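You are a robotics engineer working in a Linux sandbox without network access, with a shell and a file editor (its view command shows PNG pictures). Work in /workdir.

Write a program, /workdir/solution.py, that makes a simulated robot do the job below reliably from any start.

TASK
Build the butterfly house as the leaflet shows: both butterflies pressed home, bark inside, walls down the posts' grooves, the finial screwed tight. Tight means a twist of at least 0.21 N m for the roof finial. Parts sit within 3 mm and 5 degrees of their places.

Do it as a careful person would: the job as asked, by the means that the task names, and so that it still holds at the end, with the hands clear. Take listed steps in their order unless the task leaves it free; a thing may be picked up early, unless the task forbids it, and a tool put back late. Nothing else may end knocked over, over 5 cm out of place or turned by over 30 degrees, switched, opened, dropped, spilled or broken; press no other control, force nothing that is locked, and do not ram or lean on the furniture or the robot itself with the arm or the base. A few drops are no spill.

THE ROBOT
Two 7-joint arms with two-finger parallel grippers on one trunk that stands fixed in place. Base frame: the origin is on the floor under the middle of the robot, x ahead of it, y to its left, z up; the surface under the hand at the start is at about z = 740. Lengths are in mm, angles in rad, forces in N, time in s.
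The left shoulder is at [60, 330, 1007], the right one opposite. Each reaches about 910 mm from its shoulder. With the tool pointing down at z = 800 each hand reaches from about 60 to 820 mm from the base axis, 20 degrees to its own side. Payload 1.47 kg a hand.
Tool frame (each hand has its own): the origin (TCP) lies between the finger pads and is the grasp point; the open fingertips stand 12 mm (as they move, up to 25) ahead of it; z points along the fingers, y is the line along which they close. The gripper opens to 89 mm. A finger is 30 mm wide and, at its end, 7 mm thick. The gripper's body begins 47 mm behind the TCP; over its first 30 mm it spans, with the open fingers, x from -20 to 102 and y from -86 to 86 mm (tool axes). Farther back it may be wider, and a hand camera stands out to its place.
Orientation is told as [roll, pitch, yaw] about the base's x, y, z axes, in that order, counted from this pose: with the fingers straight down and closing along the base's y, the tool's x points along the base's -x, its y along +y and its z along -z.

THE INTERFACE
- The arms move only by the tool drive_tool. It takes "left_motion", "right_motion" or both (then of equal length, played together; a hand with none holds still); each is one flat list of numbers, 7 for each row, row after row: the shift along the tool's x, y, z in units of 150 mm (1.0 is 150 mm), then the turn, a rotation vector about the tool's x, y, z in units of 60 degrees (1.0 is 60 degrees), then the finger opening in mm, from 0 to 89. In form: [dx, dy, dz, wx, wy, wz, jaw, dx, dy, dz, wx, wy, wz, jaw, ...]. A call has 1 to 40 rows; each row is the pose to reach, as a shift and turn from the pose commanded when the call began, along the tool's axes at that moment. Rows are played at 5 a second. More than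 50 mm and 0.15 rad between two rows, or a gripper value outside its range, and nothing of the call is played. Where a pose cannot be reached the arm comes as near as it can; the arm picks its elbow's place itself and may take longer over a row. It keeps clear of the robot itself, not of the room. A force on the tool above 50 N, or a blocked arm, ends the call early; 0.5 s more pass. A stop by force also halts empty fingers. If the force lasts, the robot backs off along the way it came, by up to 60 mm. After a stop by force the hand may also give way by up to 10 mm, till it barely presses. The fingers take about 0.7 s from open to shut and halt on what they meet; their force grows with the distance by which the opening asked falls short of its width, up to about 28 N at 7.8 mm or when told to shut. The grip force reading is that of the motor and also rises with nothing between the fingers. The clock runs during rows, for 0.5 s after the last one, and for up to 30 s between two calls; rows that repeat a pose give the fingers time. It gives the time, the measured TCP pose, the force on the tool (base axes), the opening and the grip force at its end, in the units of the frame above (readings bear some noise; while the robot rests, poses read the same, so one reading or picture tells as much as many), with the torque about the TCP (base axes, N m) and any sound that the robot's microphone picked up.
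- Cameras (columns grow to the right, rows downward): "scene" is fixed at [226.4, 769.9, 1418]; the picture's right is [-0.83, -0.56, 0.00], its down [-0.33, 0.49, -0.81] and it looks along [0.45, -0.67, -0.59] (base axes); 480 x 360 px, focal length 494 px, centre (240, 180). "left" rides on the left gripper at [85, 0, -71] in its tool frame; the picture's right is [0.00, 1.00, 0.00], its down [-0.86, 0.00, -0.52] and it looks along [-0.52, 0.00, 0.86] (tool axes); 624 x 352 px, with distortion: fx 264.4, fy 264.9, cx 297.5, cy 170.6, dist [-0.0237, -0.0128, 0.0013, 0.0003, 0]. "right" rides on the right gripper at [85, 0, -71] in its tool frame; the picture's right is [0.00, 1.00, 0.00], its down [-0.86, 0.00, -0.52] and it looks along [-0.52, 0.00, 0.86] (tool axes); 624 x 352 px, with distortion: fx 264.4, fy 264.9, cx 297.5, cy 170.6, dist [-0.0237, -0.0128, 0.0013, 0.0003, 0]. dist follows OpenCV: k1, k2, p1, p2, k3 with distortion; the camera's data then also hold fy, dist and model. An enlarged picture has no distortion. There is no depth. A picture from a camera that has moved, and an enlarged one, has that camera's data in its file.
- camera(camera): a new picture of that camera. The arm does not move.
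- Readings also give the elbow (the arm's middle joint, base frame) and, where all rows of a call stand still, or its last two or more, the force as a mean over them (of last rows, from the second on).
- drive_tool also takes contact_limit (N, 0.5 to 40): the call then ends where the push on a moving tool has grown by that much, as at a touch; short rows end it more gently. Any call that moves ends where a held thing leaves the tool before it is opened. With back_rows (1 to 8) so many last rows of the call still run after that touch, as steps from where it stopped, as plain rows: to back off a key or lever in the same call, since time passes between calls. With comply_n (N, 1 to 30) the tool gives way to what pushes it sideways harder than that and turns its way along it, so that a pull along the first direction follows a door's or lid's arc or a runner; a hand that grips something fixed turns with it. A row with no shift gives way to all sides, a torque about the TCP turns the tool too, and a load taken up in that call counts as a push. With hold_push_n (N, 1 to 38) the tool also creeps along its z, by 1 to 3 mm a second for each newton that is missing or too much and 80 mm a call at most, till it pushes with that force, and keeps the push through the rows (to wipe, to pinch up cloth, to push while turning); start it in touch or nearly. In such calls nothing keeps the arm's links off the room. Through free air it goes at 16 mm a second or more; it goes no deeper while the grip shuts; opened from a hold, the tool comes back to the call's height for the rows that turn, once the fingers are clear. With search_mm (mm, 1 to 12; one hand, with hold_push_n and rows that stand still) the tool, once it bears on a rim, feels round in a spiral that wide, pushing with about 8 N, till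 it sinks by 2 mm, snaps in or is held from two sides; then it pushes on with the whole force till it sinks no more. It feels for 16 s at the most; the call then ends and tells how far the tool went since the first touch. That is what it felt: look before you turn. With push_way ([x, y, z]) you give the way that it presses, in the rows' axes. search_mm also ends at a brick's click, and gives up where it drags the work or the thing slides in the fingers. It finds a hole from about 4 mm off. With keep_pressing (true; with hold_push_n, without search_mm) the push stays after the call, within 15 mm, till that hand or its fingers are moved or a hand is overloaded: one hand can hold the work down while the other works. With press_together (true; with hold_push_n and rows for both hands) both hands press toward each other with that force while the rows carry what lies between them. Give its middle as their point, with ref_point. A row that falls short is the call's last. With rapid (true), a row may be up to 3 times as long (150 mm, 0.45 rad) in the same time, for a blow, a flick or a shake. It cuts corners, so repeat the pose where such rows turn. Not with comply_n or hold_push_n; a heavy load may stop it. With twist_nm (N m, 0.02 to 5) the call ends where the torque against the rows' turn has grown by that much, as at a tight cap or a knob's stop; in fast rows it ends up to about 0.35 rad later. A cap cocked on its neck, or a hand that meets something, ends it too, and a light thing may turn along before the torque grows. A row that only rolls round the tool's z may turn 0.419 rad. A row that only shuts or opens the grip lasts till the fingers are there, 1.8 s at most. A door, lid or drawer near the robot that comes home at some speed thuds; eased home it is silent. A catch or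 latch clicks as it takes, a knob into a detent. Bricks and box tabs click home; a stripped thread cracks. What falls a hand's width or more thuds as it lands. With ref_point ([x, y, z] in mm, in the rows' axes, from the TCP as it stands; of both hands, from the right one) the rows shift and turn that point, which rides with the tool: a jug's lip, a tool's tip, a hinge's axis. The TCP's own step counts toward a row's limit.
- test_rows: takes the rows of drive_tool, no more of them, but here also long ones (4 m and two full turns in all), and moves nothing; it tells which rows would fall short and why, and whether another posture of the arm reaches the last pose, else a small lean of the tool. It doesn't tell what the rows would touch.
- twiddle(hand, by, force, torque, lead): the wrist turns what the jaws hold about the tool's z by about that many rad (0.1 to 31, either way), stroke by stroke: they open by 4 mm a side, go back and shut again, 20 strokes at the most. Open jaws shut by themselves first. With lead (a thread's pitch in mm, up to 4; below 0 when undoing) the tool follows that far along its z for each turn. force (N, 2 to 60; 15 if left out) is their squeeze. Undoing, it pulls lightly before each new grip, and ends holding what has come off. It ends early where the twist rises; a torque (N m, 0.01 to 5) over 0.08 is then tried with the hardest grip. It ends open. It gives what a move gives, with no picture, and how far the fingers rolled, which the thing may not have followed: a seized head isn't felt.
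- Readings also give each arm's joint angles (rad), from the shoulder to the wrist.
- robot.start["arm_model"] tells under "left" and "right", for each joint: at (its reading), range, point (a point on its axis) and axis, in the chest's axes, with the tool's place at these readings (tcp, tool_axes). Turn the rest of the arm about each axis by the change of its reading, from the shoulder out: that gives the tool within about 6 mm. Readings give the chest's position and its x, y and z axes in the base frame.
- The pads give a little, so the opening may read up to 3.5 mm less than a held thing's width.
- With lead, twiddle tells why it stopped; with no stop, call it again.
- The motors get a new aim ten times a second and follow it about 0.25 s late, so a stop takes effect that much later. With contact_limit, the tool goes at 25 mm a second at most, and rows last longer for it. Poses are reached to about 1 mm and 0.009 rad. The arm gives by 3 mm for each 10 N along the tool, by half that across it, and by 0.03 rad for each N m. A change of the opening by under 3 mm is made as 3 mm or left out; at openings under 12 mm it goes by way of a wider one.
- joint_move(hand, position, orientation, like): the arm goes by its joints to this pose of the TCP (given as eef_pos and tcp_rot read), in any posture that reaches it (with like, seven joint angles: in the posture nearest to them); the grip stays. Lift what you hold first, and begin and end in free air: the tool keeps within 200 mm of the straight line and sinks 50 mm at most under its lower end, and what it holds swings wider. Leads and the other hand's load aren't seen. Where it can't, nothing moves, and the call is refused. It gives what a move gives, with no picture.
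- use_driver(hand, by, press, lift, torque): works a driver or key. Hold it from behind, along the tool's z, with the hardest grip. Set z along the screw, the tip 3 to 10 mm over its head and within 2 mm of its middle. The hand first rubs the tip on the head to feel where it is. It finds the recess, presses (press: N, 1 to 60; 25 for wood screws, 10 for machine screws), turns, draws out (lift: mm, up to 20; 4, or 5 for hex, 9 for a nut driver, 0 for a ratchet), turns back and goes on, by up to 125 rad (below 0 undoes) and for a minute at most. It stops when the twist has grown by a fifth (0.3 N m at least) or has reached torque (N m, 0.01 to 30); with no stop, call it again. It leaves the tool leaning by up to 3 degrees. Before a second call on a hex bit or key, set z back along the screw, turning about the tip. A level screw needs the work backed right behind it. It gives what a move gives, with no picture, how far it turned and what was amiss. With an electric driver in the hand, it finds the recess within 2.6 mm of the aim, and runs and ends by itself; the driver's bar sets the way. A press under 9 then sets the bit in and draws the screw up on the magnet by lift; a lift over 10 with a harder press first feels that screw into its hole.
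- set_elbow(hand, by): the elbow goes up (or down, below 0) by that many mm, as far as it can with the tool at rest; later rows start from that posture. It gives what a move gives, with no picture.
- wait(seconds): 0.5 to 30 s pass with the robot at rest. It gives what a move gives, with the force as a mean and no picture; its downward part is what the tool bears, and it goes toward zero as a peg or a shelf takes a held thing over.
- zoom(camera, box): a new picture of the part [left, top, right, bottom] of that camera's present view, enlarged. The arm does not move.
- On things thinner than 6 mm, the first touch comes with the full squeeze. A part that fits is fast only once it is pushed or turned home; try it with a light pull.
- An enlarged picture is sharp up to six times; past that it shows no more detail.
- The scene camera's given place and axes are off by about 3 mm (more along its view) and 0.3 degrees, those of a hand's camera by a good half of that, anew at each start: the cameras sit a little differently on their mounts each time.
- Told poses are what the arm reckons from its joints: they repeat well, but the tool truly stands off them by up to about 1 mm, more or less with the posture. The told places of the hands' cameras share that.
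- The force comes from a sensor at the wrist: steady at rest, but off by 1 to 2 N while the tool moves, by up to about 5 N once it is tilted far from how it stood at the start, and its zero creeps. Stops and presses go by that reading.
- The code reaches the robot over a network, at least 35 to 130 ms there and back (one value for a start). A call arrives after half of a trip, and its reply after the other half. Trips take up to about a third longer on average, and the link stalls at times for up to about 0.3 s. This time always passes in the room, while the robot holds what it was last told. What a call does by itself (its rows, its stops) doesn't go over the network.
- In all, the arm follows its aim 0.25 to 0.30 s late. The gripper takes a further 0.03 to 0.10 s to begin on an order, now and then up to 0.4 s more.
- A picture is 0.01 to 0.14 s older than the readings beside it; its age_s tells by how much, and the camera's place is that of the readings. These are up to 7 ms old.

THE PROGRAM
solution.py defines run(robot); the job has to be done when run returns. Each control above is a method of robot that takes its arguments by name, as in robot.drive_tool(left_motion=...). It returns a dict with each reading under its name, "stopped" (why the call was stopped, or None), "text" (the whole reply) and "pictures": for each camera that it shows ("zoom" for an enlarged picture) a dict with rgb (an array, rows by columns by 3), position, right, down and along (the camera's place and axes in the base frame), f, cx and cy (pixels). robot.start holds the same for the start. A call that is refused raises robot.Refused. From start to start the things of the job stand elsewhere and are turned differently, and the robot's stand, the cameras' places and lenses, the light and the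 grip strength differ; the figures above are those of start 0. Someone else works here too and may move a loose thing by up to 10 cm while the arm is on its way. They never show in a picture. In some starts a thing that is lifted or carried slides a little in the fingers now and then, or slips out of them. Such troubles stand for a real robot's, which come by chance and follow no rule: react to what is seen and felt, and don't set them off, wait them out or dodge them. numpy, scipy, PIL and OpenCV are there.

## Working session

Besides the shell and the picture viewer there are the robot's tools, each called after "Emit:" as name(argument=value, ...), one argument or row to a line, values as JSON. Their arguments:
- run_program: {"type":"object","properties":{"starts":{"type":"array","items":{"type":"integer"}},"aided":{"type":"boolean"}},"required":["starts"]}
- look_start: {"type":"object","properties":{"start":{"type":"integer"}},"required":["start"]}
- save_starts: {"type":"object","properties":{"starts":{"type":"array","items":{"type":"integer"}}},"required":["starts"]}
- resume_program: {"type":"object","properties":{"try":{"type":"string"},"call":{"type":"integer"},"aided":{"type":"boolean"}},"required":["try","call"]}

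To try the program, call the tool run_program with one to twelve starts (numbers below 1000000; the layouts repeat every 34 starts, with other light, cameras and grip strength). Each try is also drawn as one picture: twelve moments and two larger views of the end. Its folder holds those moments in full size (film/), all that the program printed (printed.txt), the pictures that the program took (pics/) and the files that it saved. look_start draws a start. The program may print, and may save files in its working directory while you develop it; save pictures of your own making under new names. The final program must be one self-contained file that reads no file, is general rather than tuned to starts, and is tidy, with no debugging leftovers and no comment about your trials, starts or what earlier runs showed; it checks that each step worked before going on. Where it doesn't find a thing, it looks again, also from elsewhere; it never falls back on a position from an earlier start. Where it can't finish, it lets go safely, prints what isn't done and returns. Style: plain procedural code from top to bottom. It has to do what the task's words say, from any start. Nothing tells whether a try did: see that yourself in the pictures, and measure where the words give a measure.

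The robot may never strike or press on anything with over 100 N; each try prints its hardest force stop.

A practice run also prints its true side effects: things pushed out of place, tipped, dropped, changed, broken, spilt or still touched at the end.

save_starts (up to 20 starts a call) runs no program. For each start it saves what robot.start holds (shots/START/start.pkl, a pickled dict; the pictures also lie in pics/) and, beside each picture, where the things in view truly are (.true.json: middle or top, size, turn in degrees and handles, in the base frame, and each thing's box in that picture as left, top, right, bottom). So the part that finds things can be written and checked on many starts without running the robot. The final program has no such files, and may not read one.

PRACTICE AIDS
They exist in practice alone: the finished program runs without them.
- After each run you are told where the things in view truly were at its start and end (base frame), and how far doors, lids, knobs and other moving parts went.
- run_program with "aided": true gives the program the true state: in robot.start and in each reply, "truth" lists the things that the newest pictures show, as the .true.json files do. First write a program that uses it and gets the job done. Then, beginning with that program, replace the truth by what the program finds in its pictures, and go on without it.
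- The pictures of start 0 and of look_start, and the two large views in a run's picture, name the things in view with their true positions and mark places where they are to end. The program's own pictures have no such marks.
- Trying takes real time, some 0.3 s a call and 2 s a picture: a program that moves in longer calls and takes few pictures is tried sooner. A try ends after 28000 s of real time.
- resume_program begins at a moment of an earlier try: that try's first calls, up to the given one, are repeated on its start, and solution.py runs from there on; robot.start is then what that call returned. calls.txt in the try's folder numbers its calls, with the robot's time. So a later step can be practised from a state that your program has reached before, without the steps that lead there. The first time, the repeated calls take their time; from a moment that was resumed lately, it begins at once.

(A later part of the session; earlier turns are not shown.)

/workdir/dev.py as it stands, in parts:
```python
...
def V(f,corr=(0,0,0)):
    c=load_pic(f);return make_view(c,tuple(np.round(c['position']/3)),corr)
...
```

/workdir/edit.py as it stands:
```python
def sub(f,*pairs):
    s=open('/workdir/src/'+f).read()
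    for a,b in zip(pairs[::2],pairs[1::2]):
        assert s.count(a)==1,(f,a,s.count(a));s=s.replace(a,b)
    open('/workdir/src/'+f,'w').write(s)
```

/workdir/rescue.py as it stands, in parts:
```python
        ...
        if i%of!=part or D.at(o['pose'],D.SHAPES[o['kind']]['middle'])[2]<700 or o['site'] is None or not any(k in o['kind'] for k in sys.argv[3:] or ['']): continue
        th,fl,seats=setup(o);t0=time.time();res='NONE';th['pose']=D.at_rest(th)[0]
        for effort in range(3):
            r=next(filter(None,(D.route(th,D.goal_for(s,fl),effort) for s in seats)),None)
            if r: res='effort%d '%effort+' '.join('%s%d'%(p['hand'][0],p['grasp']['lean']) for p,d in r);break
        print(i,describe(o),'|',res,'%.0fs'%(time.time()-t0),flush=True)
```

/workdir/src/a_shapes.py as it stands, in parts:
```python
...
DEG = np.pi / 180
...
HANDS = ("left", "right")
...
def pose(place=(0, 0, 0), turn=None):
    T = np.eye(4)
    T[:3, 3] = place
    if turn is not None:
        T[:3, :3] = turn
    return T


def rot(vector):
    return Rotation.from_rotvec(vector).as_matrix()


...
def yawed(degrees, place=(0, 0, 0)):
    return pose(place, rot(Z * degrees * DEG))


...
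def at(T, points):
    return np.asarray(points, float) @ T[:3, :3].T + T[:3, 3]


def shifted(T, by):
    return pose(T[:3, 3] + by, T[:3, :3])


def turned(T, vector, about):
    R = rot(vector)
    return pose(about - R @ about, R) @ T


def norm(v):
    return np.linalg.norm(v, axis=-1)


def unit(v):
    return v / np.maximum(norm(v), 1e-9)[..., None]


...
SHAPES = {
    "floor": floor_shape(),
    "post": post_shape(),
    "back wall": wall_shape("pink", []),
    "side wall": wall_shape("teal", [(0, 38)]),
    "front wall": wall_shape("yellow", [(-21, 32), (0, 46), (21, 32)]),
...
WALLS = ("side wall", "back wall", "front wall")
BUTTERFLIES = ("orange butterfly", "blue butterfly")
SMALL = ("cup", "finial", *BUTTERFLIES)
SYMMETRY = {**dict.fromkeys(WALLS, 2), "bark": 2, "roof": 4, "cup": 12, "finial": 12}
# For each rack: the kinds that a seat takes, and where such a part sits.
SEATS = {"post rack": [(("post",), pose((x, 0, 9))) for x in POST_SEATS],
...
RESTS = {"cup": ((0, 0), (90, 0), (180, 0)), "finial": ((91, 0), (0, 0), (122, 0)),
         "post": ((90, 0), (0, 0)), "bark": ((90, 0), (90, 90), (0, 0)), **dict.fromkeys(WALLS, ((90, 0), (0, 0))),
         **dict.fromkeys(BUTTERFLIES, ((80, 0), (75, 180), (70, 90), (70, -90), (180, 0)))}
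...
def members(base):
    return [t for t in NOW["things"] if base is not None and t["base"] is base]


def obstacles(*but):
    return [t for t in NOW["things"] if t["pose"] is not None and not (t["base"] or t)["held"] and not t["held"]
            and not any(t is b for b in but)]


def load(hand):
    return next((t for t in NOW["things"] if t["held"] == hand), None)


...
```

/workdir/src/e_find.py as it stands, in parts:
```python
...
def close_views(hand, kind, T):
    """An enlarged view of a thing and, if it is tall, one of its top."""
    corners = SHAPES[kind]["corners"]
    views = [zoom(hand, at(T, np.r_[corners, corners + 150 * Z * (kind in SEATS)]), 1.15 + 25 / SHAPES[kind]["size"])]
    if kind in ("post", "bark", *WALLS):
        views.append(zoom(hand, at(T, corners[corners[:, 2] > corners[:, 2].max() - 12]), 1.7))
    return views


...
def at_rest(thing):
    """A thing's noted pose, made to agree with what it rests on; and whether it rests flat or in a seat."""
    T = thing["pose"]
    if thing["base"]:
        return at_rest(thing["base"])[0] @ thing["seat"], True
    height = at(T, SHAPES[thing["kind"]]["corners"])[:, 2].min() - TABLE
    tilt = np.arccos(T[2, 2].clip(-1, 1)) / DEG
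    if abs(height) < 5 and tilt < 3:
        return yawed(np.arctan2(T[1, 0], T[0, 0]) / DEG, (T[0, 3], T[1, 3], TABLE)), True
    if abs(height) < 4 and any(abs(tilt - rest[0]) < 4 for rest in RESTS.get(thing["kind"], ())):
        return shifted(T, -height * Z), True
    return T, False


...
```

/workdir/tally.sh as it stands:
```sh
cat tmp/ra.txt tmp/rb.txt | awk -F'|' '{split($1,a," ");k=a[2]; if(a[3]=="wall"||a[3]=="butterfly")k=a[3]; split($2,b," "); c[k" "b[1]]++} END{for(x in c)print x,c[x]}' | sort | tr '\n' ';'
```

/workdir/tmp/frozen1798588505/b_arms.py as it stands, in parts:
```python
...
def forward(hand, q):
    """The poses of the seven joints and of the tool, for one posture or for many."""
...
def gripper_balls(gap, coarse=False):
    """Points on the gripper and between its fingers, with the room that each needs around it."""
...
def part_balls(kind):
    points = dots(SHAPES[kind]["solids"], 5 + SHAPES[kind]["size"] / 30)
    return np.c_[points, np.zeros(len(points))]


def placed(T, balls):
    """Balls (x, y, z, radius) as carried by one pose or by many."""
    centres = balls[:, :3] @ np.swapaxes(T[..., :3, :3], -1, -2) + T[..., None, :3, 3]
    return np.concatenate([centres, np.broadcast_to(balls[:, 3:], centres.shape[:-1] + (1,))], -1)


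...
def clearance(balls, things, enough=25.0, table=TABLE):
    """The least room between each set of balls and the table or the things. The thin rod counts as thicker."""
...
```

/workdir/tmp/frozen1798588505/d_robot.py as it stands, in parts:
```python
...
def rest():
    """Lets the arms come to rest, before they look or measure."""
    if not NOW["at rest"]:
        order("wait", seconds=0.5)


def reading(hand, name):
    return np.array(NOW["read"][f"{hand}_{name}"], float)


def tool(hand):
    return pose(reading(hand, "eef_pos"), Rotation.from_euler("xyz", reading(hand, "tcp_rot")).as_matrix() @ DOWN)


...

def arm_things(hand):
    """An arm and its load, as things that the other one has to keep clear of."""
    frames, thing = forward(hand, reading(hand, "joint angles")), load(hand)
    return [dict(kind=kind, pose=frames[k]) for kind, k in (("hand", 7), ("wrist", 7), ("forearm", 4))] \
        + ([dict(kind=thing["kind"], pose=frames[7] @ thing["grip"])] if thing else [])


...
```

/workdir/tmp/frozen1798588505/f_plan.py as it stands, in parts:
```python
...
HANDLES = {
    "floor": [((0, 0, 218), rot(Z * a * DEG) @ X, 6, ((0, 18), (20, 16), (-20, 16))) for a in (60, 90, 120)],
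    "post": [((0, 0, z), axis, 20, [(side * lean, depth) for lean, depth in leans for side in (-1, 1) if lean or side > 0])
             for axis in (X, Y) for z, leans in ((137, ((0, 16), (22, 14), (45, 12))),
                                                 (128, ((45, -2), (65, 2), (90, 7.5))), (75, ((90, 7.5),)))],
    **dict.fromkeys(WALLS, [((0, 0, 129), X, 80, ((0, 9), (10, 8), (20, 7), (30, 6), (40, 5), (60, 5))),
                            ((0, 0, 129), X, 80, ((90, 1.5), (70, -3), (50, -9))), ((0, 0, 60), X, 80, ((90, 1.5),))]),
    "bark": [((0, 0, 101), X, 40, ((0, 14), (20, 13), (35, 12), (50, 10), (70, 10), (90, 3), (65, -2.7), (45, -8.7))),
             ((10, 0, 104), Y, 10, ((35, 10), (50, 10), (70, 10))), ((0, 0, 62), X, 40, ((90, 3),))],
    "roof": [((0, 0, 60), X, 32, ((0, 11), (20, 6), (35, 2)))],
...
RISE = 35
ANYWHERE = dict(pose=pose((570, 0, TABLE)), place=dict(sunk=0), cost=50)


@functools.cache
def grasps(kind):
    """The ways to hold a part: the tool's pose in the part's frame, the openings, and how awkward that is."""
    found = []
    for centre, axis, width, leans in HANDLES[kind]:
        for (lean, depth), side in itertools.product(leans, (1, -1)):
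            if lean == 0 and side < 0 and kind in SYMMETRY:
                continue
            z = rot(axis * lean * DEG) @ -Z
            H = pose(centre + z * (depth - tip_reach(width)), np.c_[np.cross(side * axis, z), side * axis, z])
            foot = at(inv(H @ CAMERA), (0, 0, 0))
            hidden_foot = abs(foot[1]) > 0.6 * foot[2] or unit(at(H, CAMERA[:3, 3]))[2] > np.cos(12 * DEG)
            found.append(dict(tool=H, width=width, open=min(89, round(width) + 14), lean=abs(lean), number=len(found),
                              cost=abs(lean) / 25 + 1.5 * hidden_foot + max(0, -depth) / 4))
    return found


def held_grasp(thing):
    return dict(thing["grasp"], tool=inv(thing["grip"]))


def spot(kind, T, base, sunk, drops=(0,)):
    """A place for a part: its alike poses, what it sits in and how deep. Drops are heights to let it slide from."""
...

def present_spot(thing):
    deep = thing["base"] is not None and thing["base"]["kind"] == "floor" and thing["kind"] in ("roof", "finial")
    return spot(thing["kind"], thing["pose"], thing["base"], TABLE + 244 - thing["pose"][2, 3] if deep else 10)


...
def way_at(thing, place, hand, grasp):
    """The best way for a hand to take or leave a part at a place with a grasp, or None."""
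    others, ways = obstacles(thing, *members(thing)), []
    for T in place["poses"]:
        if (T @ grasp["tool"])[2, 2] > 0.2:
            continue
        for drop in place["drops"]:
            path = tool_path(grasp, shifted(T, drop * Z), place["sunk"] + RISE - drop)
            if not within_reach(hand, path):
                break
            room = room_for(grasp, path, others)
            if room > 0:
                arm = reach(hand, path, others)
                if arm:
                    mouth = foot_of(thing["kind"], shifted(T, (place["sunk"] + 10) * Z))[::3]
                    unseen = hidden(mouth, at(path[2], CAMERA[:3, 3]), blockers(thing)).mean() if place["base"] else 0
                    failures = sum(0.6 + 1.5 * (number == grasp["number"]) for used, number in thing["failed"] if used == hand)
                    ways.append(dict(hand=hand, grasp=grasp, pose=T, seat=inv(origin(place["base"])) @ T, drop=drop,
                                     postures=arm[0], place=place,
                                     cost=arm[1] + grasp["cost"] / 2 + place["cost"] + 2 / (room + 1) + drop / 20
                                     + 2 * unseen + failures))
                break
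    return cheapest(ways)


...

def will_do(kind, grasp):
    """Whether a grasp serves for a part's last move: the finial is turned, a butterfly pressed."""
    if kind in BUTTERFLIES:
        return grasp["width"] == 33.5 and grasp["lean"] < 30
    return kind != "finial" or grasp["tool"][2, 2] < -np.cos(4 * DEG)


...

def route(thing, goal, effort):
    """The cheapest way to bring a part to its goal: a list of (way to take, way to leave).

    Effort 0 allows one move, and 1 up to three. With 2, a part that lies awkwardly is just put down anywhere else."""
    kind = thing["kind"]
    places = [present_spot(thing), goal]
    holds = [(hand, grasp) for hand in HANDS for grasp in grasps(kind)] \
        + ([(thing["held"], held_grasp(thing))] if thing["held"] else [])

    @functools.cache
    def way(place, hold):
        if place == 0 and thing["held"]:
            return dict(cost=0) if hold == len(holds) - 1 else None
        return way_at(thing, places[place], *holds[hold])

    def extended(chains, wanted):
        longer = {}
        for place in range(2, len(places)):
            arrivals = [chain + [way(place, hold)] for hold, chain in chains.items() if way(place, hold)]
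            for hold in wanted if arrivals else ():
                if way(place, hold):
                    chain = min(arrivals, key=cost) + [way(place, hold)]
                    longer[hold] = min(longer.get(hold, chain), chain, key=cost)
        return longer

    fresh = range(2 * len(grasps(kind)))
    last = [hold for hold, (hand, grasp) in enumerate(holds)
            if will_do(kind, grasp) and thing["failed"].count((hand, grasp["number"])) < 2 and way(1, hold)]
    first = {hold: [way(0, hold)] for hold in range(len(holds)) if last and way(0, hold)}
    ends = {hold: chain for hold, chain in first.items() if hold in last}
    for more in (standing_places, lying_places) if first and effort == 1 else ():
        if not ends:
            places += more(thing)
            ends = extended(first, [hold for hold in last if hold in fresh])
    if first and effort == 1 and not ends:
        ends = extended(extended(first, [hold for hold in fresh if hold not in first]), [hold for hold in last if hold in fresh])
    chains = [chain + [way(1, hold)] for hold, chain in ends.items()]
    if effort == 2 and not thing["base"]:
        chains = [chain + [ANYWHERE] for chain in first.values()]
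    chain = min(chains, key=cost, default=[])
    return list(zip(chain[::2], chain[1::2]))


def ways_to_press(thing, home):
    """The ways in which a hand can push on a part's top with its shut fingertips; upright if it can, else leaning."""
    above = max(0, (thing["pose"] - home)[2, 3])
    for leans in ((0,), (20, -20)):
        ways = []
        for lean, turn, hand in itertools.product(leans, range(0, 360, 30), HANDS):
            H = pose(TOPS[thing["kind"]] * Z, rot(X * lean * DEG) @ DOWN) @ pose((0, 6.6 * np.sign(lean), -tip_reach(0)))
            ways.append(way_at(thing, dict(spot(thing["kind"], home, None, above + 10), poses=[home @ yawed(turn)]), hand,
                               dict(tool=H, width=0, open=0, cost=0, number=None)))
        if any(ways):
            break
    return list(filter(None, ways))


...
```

```bash
cd /workdir && python - <<'E'
from edit import sub
sub('a_shapes.py','''SMALL = ("cup", "finial", *BUTTERFLIES)
''','''SMALL = ("cup", "finial", *BUTTERFLIES)
LONG = ("post", "bark", *WALLS)
''','''**dict.fromkeys(WALLS, ((90, 0), (0, 0))),''','''**dict.fromkeys(WALLS, ((90, 0), (90, 90), (0, 0))),''')
sub('d_robot.py','''def arm_things(hand):
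    """An arm and its load, as things that the other one has to keep clear of."""
    frames, thing = forward(hand, reading(hand, "joint angles")), load(hand)
    return [dict(kind=kind, pose=frames[k]) for kind, k in (("hand", 7), ("wrist", 7), ("forearm", 4))] \\
        + ([dict(kind=thing["kind"], pose=frames[7] @ thing["grip"])] if thing else [])
''','''def arm_at(hand, q):
    """An arm in a posture, as things that the other one has to keep clear of."""
    frames = forward(hand, q)
    return [dict(kind=kind, pose=frames[k]) for kind, k in (("hand", 7), ("wrist", 7), ("forearm", 4))]


def arm_things(hand):
    """The same for an arm as it stands, with its load."""
    thing = load(hand)
    return arm_at(hand, reading(hand, "joint angles")) + ([dict(thing, pose=tool(hand) @ thing["grip"])] if thing else [])
''')
sub('e_find.py','''    if kind in ("post", "bark", *WALLS):
        views.append''','''    if kind in LONG:
        views.append''',
'''    T = thing["pose"]
    if thing["base"]:
        return at_rest(thing["base"])[0] @ thing["seat"], True
    height = at(T, SHAPES[thing["kind"]]["corners"])[:, 2].min() - TABLE
    tilt = np.arccos(T[2, 2].clip(-1, 1)) / DEG
    if abs(height) < 5 and tilt < 3:
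        return yawed(np.arctan2(T[1, 0], T[0, 0]) / DEG, (T[0, 3], T[1, 3], TABLE)), True
    if abs(height) < 4 and any(abs(tilt - rest[0]) < 4 for rest in RESTS.get(thing["kind"], ())):
        return shifted(T, -height * Z), True
    return T, False
''','''    kind, T = thing["kind"], thing["pose"]
    if thing["base"]:
        return at_rest(thing["base"])[0] @ thing["seat"], True
    up = T[:3, :3] @ np.rint(T[2, :3])
    tilt = np.arccos(T[2, 2].clip(-1, 1)) / DEG
    square = tilt < 3 or kind in LONG and unit(up)[2] > np.cos(3 * DEG) and norm(up) < 1.1
    U = turned(T, np.cross(up, Z), at(T, SHAPES[kind]["middle"] * (tilt >= 3))) if square else T
    height = at(U, SHAPES[kind]["corners"])[:, 2].min() - TABLE
    if abs(height) < 4 + square and (square or kind in SMALL and any(abs(tilt - rest[0]) < 4 for rest in RESTS[kind])):
        return shifted(U, -height * Z), True
    return T, False
''')
sub('f_plan.py',
'''((45, -2), (65, 2), (90, 7.5))), (75, ((90, 7.5),)))],''','''((45, -2), (65, 2), (90, 7.5))), (60, ((90, 7.5),)))],''',
'''((90, 1.5), (70, -3), (50, -9))), ((0, 0, 60), X, 80, ((90, 1.5),))]),''','''((90, 1.5), (70, -3))), ((0, 0, 50), X, 80, ((90, 1.5), (90, 10)))]),''',
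'''((0, 0, 62), X, 40, ((90, 3),))],''','''((0, 0, 35), X, 40, ((90, 3), (90, 10)))],''',
'''@functools.cache
def grasps(kind):
    """The ways to hold a part: the tool's pose in the part's frame, the openings, and how awkward that is."""
    found = []
    for centre, axis, width, leans in HANDLES[kind]:
        for (lean, depth), side in itertools.product(leans, (1, -1)):
            if lean == 0 and side < 0 and kind in SYMMETRY:
                continue
''','''def odd_handles(kind):
    """Handles all over a long part, by which it can be picked up wherever it has fallen."""
    (half_x, half_y, length), handles = SHAPES[kind]["corners"].max(0), []
    for axis, width, half in ((X, 2 * half_x, half_y), (Y, 2 * half_y, half_x)):
        inset = min(half, 10)
        for z, side in itertools.product(np.linspace(24, length - 18, 6), (1, -1) if kind == "post" else (1,)):
            leans = [(side * lean, (inset - 1.5 - 13 * abs(np.cos(lean * DEG))) / np.sin(lean * DEG)) for lean in (70, 90, 110)]
            leans += [(side * lean, 9) for lean in (50, 70, 90, 110, 130)]
            handles.append((z * Z - side * (half - inset) * np.cross(Z, axis), axis, width, leans))
        for z, ahead in ((length - 12, 0), (22, 180)):
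            handles.append((z * Z, axis, width, [(ahead + lean, 6) for lean in (-30, 0, 30)]))
    return handles


@functools.cache
def grasps(kind, odd=False):
    """The ways to hold a part: the tool's pose in the part's frame, the openings, and how awkward that is."""
    found = []
    for centre, axis, width, leans in odd_handles(kind) if odd else HANDLES[kind]:
        for (lean, depth), side in itertools.product(leans, (1, -1)):
            if lean == 0 and side < 0 and kind in SYMMETRY:
                continue
''',
'''            found.append(dict(tool=H, width=width, open=min(89, round(width) + 14), lean=abs(lean), number=len(found),
                              cost=abs(lean) / 25 + 1.5 * hidden_foot + max(0, -depth) / 4))
''','''            awkward = 6 - depth / 4 + norm(centre - SHAPES[kind]["middle"]) / 50 if odd \\
                else abs(lean) / 25 + 1.5 * hidden_foot + max(0, -depth) / 4
            found.append(dict(tool=H, width=width, open=min(89, round(width) + 14), lean=abs(lean), odd=odd,
                              number=(odd, len(found)), cost=awkward))
''',
'''def present_spot(thing):
    deep = thing["base"] is not None and thing["base"]["kind"] == "floor" and thing["kind"] in ("roof", "finial")
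    return spot(thing["kind"], thing["pose"], thing["base"], TABLE + 244 - thing["pose"][2, 3] if deep else 10)
''','''def present_pose(thing):
    return at_rest(thing)[0] if thing["kind"] in LONG and not (thing["base"] or thing["held"]) else thing["pose"]


def present_spot(thing):
    deep = thing["base"] is not None and thing["base"]["kind"] == "floor" and thing["kind"] in ("roof", "finial")
    return spot(thing["kind"], present_pose(thing), thing["base"], TABLE + 244 - thing["pose"][2, 3] if deep else 10)
''',
'''    others, ways = obstacles(thing, *members(thing)), []
    for T in place["poses"]:''','''    others, ways = obstacles(thing, *members(thing)) + place.get("arm", []), []
    for T in place["poses"]:''',
'''def will_do(kind, grasp):
    """Whether a grasp serves for a part's last move: the finial is turned, a butterfly pressed."""
    if kind in BUTTERFLIES:
        return grasp["width"] == 33.5 and grasp["lean"] < 30
    return kind != "finial" or grasp["tool"][2, 2] < -np.cos(4 * DEG)
''','''def hand_over_ways(thing, giver, taker):
    """The way for one hand to hold out a part and the way for the other to take it, or None. The hands meet in a V."""
    (hand, grasp), (other, second) = giver, taker
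    A, B = grasp["tool"], second["tool"]
    if hand == other or A[:3, 2] @ B[:3, 2] > 0.65 or A[:3, 2] @ B[:3, 2] < -0.7 \\
            or clearance(placed(B, gripper_balls(second["open"], True)), [dict(kind="hand", pose=A)], 10.0, -np.inf) < 9:
        return None
    down, across = unit(A[:3, 2] + B[:3, 2]), unit(A[:3, 2] - B[:3, 2]) * SIDE[other]
    level = pose(turn=np.array([np.cross(down, across), across, -down])) @ pose(-(A + B)[:3, 3] / 2)
    for place, lean in MEETINGS:
        T = pose(place, rot(-Y * lean * DEG)) @ level
        meeting = dict(spot(thing["kind"], T, None, -RISE), poses=[T], cost=1)
        if clearance(placed(T, part_balls(thing["kind"])), obstacles(thing), 50.0) > 35:
            offer = way_at(thing, meeting, hand, grasp)
            way = offer and way_at(thing, dict(meeting, arm=arm_at(hand, offer["postures"][0])), other, second)
            if way:
                return [offer, way]
    return None


def will_do(kind, grasp):
    """Whether a grasp serves for a part's last move: the finial is turned, a butterfly pressed."""
    if kind in BUTTERFLIES:
        return grasp["width"] == 33.5 and grasp["lean"] < 30
    return not grasp["odd"] and (kind != "finial" or grasp["tool"][2, 2] < -np.cos(4 * DEG))
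''',
'''ANYWHERE = dict(''','''# Where the hands may meet, and how far they lean forward there.
MEETINGS = (((600, 0, 1090), 0), ((620, 0, 1090), 30), ((540, -100, 1070), 15), ((540, 100, 1070), 15), ((600, 0, 1140), 55))
ANYWHERE = dict(''')
s=open('/workdir/src/f_plan.py').read()
a=s.index('def route(');b=s.index('def ways_to_press')
s=s[:a]+'''def route(thing, goal, effort):
    """The cheapest way to bring a part to its goal: a list of (way to take, way to leave).

    Effort 0 allows one move, and 1 up to four. With 2, a part that lies awkwardly is just put down anywhere else."""
    kind = thing["kind"]
    holds = [(hand, grasp) for hand in HANDS for grasp in grasps(kind)]
    fresh = range(len(holds))
    if thing["held"]:
        holds.append((thing["held"], held_grasp(thing)))
    elif effort and kind in LONG and not thing["base"]:
        holds += [(hand, grasp) for hand in HANDS for grasp in grasps(kind, True)]
    places = [present_spot(thing), goal]

    @functools.cache
    def way(place, hold):
        if place == 0 and thing["held"]:
            return dict(cost=0) if hold == len(holds) - 1 else None
        return way_at(thing, places[place], *holds[hold])

    @functools.cache
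    def numbers(means):
        first = len(places)
        places.extend(means(thing))
        return range(first, len(places))

    def extended(chains, wanted, means):
        longer = {}
        if means is hand_over_ways:
            for hold, before in itertools.product(wanted, sorted(chains, key=lambda hold: cost(chains[hold]))):
                if hold not in longer and (ways := hand_over_ways(thing, holds[before], holds[hold])):
                    longer[hold] = chains[before] + ways
            return longer
        for place in numbers(means):
            arrivals = [chain + [way(place, hold)] for hold, chain in chains.items() if way(place, hold)]
            for hold in wanted if arrivals else ():
                if way(place, hold):
                    chain = min(arrivals, key=cost) + [way(place, hold)]
                    longer[hold] = min(longer.get(hold, chain), chain, key=cost)
        return longer

    last = [hold for hold, (hand, grasp) in enumerate(holds)
            if will_do(kind, grasp) and thing["failed"].count((hand, grasp["number"])) < 2 and way(1, hold)]
    chains = {hold: [way(0, hold)] for hold in range(len(holds)) if last and way(0, hold)}
    if effort == 2:
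        return [(min(chains.values(), key=cost)[0], ANYWHERE)] if chains and not thing["base"] else []
    ends = {hold: chain for hold, chain in chains.items() if hold in last}
    all_means = (standing_places, hand_over_ways if kind in LONG else lying_places)
    unreached, last = [hold for hold in fresh if hold not in chains], [hold for hold in last if hold in fresh]
    for more in (2, 1, 0) if effort and last else ():
        chains = dict(sorted(chains.items(), key=lambda item: cost(item[1]))[:24])
        for means in all_means:
            ends = ends or extended(chains, last, means)
        if more and not ends:
            chains = {hold: chain for means in all_means[::-1] for hold, chain in extended(chains, unreached, means).items()}
            unreached = [hold for hold in unreached if hold not in chains]
    chain = min((chain + [way(1, hold)] for hold, chain in ends.items()), key=cost, default=[])
    return list(zip(chain[::2], chain[1::2]))


'''+s[b:]
s=s.replace('dict(tool=H, width=0, open=0, cost=0, number=None)','dict(tool=H, width=0, open=0, cost=0, number=None)')
open('/workdir/src/f_plan.py','w').write(s)
E
sed -i "s/' '.join('%s%d'%(p\['hand'\]\[0\],p\['grasp'\]\['lean'\]) for p,d in r)/' '.join('%s%s%d'%('>'*('arm' in p['place']),p['hand'][0].upper() if p['grasp']['odd'] else p['hand'][0],p['grasp']['lean']) for p,d in r)/; s/;th\['pose'\]=D.at_rest(th)\[0\]//" rescue.py
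export OMP_NUM_THREADS=1 OPENBLAS_NUM_THREADS=1; python rescue.py 0 2 wall post bark > tmp/ra.txt 2>&1 & python rescue.py 1 2 wall post bark > tmp/rb.txt 2>&1; wait; bash tally.sh; echo; cat tmp/r[ab].txt | grep -v effort0 | sort -k2,2 | cut -c1-80 | paste - - 
```

```text
bark NONE 6;bark effort0 7;bark effort1 12;post NONE 2;post effort0 7;post effort1 32;post effort2 1;wall NONE 4;wall effort0 8;wall effort1 28;wall effort2 4;
120 back wall [591, 253, 762] tilt 104 | effort1 r70 l0 2s	141 back wall [695, 429, 763] tilt 90 | effort1 l90 >r10 1s
161 back wall [691, 134, 763] tilt 90 | effort1 l90 >r10 1s	181 back wall [757, 478, 762] tilt 100 | effort2 l70 1s
203 back wall [498, 41, 780] tilt 90 | effort1 L50 l10 2s	225 back wall [687, 322, 761] tilt 103 | effort1 l90 >r10 1s
226 back wall [803, 315, 763] tilt 90 | effort1 L90 >r10 1s	34 back wall [729, -71, 743] tilt 90 | effort1 r90 >l10 1s
55 back wall [833, 380, 760] tilt 100 | effort1 L130 >r10 1s	76 back wall [806, 225, 755] tilt 94 | effort1 L110 >r0 1s
98 back wall [790, 157, 759] tilt 103 | effort1 L130 >r10 1s	112 bark [637, -34, 755] tilt 90 | NONE 3s
113 bark [498, 9, 789] tilt 80 | effort1 r50 r35 2s	132 bark [482, 41, 760] tilt 90 | effort1 r35 r35 3s
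133 bark [501, -163, 765] tilt 90 | effort1 r65 l45 2s	134 bark [607, -115, 781] tilt 68 | effort1 l50 l45 2s
153 bark [581, 152, 757] tilt 101 | NONE 4s	154 bark [490, -90, 745] tilt 90 | effort1 R70 r35 2s
173 bark [514, 97, 765] tilt 90 | effort1 R110 >l45 1s	195 bark [566, -243, 823] tilt 0 | effort1 r0 l45 2s
196 bark [577, -81, 765] tilt 90 | NONE 2s	26 bark [517, -43, 765] tilt 90 | effort1 R110 >l35 1s
48 bark [507, 66, 765] tilt 90 | NONE 2s	6 bark [511, -116, 823] tilt 0 | effort1 l0 l35 2s
68 bark [593, 26, 761] tilt 75 | effort1 r65 r35 1s	69 bark [520, -93, 765] tilt 90 | effort1 r65 l35 2s
7 bark [500, -33, 765] tilt 90 | effort1 r65 l35 2s	90 bark [557, -94, 757] tilt 90 | NONE 3s
91 bark [476, 99, 755] tilt 90 | NONE 1s	121 front wall [602, 202, 762] tilt 79 | effort1 r90 >l0 1s
142 front wall [696, 430, 763] tilt 90 | effort2 l90 1s	15 front wall [602, 101, 834] tilt 7 | effort1 R30 >l90 >r10 1s
162 front wall [576, 135, 819] tilt 57 | effort1 l90 >r10 1s	182 front wall [490, 244, 763] tilt 90 | effort1 R90 >l0 1s
204 front wall [549, -244, 763] tilt 90 | effort1 r90 >l10 1s	35 front wall [537, 94, 763] tilt 90 | effort1 L110 >r0 2s
56 front wall [434, 228, 753] tilt 88 | effort2 l70 2s	77 front wall [664, 323, 761] tilt 93 | effort2 l90 1s
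99 front wall [626, 233, 780] tilt 90 | effort1 L50 l0 1s	10 post [580, 194, 750] tilt 90 | effort1 L90 l0 1s
11 post [453, 176, 750] tilt 90 | effort1 l90 l0 2s	114 post [606, 63, 770] tilt 90 | NONE 6s
115 post [571, -92, 750] tilt 90 | effort1 l90 l0 2s	116 post [533, 259, 750] tilt 90 | effort1 l65 l0 2s
117 post [540, 247, 750] tilt 90 | effort1 l90 l0 2s	135 post [631, 303, 750] tilt 90 | effort1 l90 l0 1s
136 post [469, 331, 750] tilt 90 | effort1 l65 l0 2s	137 post [585, 169, 770] tilt 90 | effort1 l90 >r0 >l90 l0 2s
138 post [444, 313, 757] tilt 97 | effort1 l90 l0 1s	155 post [593, 172, 764] tilt 100 | effort1 L90 l0 1s
157 post [616, 134, 761] tilt 98 | effort1 l90 l0 1s	158 post [581, 150, 770] tilt 90 | effort2 L90 1s
175 post [456, 372, 770] tilt 90 | effort1 L90 l0 2s	176 post [566, 373, 770] tilt 90 | effort1 l90 >r0 1s
177 post [584, 148, 770] tilt 90 | effort1 L90 >r0 1s	178 post [546, 380, 750] tilt 90 | effort1 l45 l0 2s
199 post [526, 83, 767] tilt 77 | effort1 l65 l0 2s	200 post [480, 188, 766] tilt 100 | effort1 r90 l0 2s
218 post [655, 179, 750] tilt 90 | effort1 L90 >r0 2s	219 post [570, 278, 762] tilt 98 | effort1 L50 l0 2s
220 post [602, 151, 750] tilt 90 | effort1 l90 l0 2s	221 post [474, 25, 785] tilt 83 | NONE 2s
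28 post [566, 12, 770] tilt 90 | effort1 l90 >r0 2s	31 post [494, -10, 770] tilt 90 | effort1 L90 >r0 1s
49 post [565, 344, 750] tilt 90 | effort1 l90 l0 1s	50 post [506, 86, 770] tilt 90 | effort1 L70 l0 2s
51 post [645, 138, 750] tilt 90 | effort1 L90 l0 1s	52 post [594, 180, 766] tilt 101 | effort1 l90 l0 1s
72 post [487, 166, 770] tilt 90 | effort1 r90 >l0 1s	73 post [552, 286, 761] tilt 98 | effort1 l90 l0 1s
8 post [516, -108, 770] tilt 90 | effort1 l90 l0 2s	92 post [489, 172, 750] tilt 90 | effort1 l90 l0 2s
93 post [564, 193, 750] tilt 90 | effort1 l90 l0 1s	95 post [608, 431, 764] tilt 98 | effort1 L90 l0 1s
118 side wall [613, 166, 813] tilt 11 | effort1 R50 l0 2s	139 side wall [635, 253, 778] tilt 119 | effort1 L130 >r0 2s
159 side wall [727, 366, 763] tilt 90 | effort1 l90 >r10 1s	160 side wall [794, 75, 743] tilt 90 | effort1 L110 >r0 1s
179 side wall [665, 217, 780] tilt 90 | effort1 L90 l0 1s	180 side wall [671, 200, 754] tilt 81 | effort1 L90 >r0 1s
201 side wall [600, -211, 763] tilt 90 | effort1 r90 >l10 1s	222 side wall [523, 149, 761] tilt 82 | NONE 3s
223 side wall [775, 62, 780] tilt 90 | effort1 R30 >l90 >r10 1s	224 side wall [839, 190, 762] tilt 97 | NONE 1s
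33 side wall [603, -201, 762] tilt 90 | NONE 1s	53 side wall [519, 221, 762] tilt 97 | effort1 r90 >l10 1s
54 side wall [744, 233, 814] tilt 45 | effort1 L50 l0 1s	75 side wall [665, 244, 777] tilt 90 | effort1 R130 >l0 1s
97 side wall [638, 81, 796] tilt 90 | NONE 1s	
```

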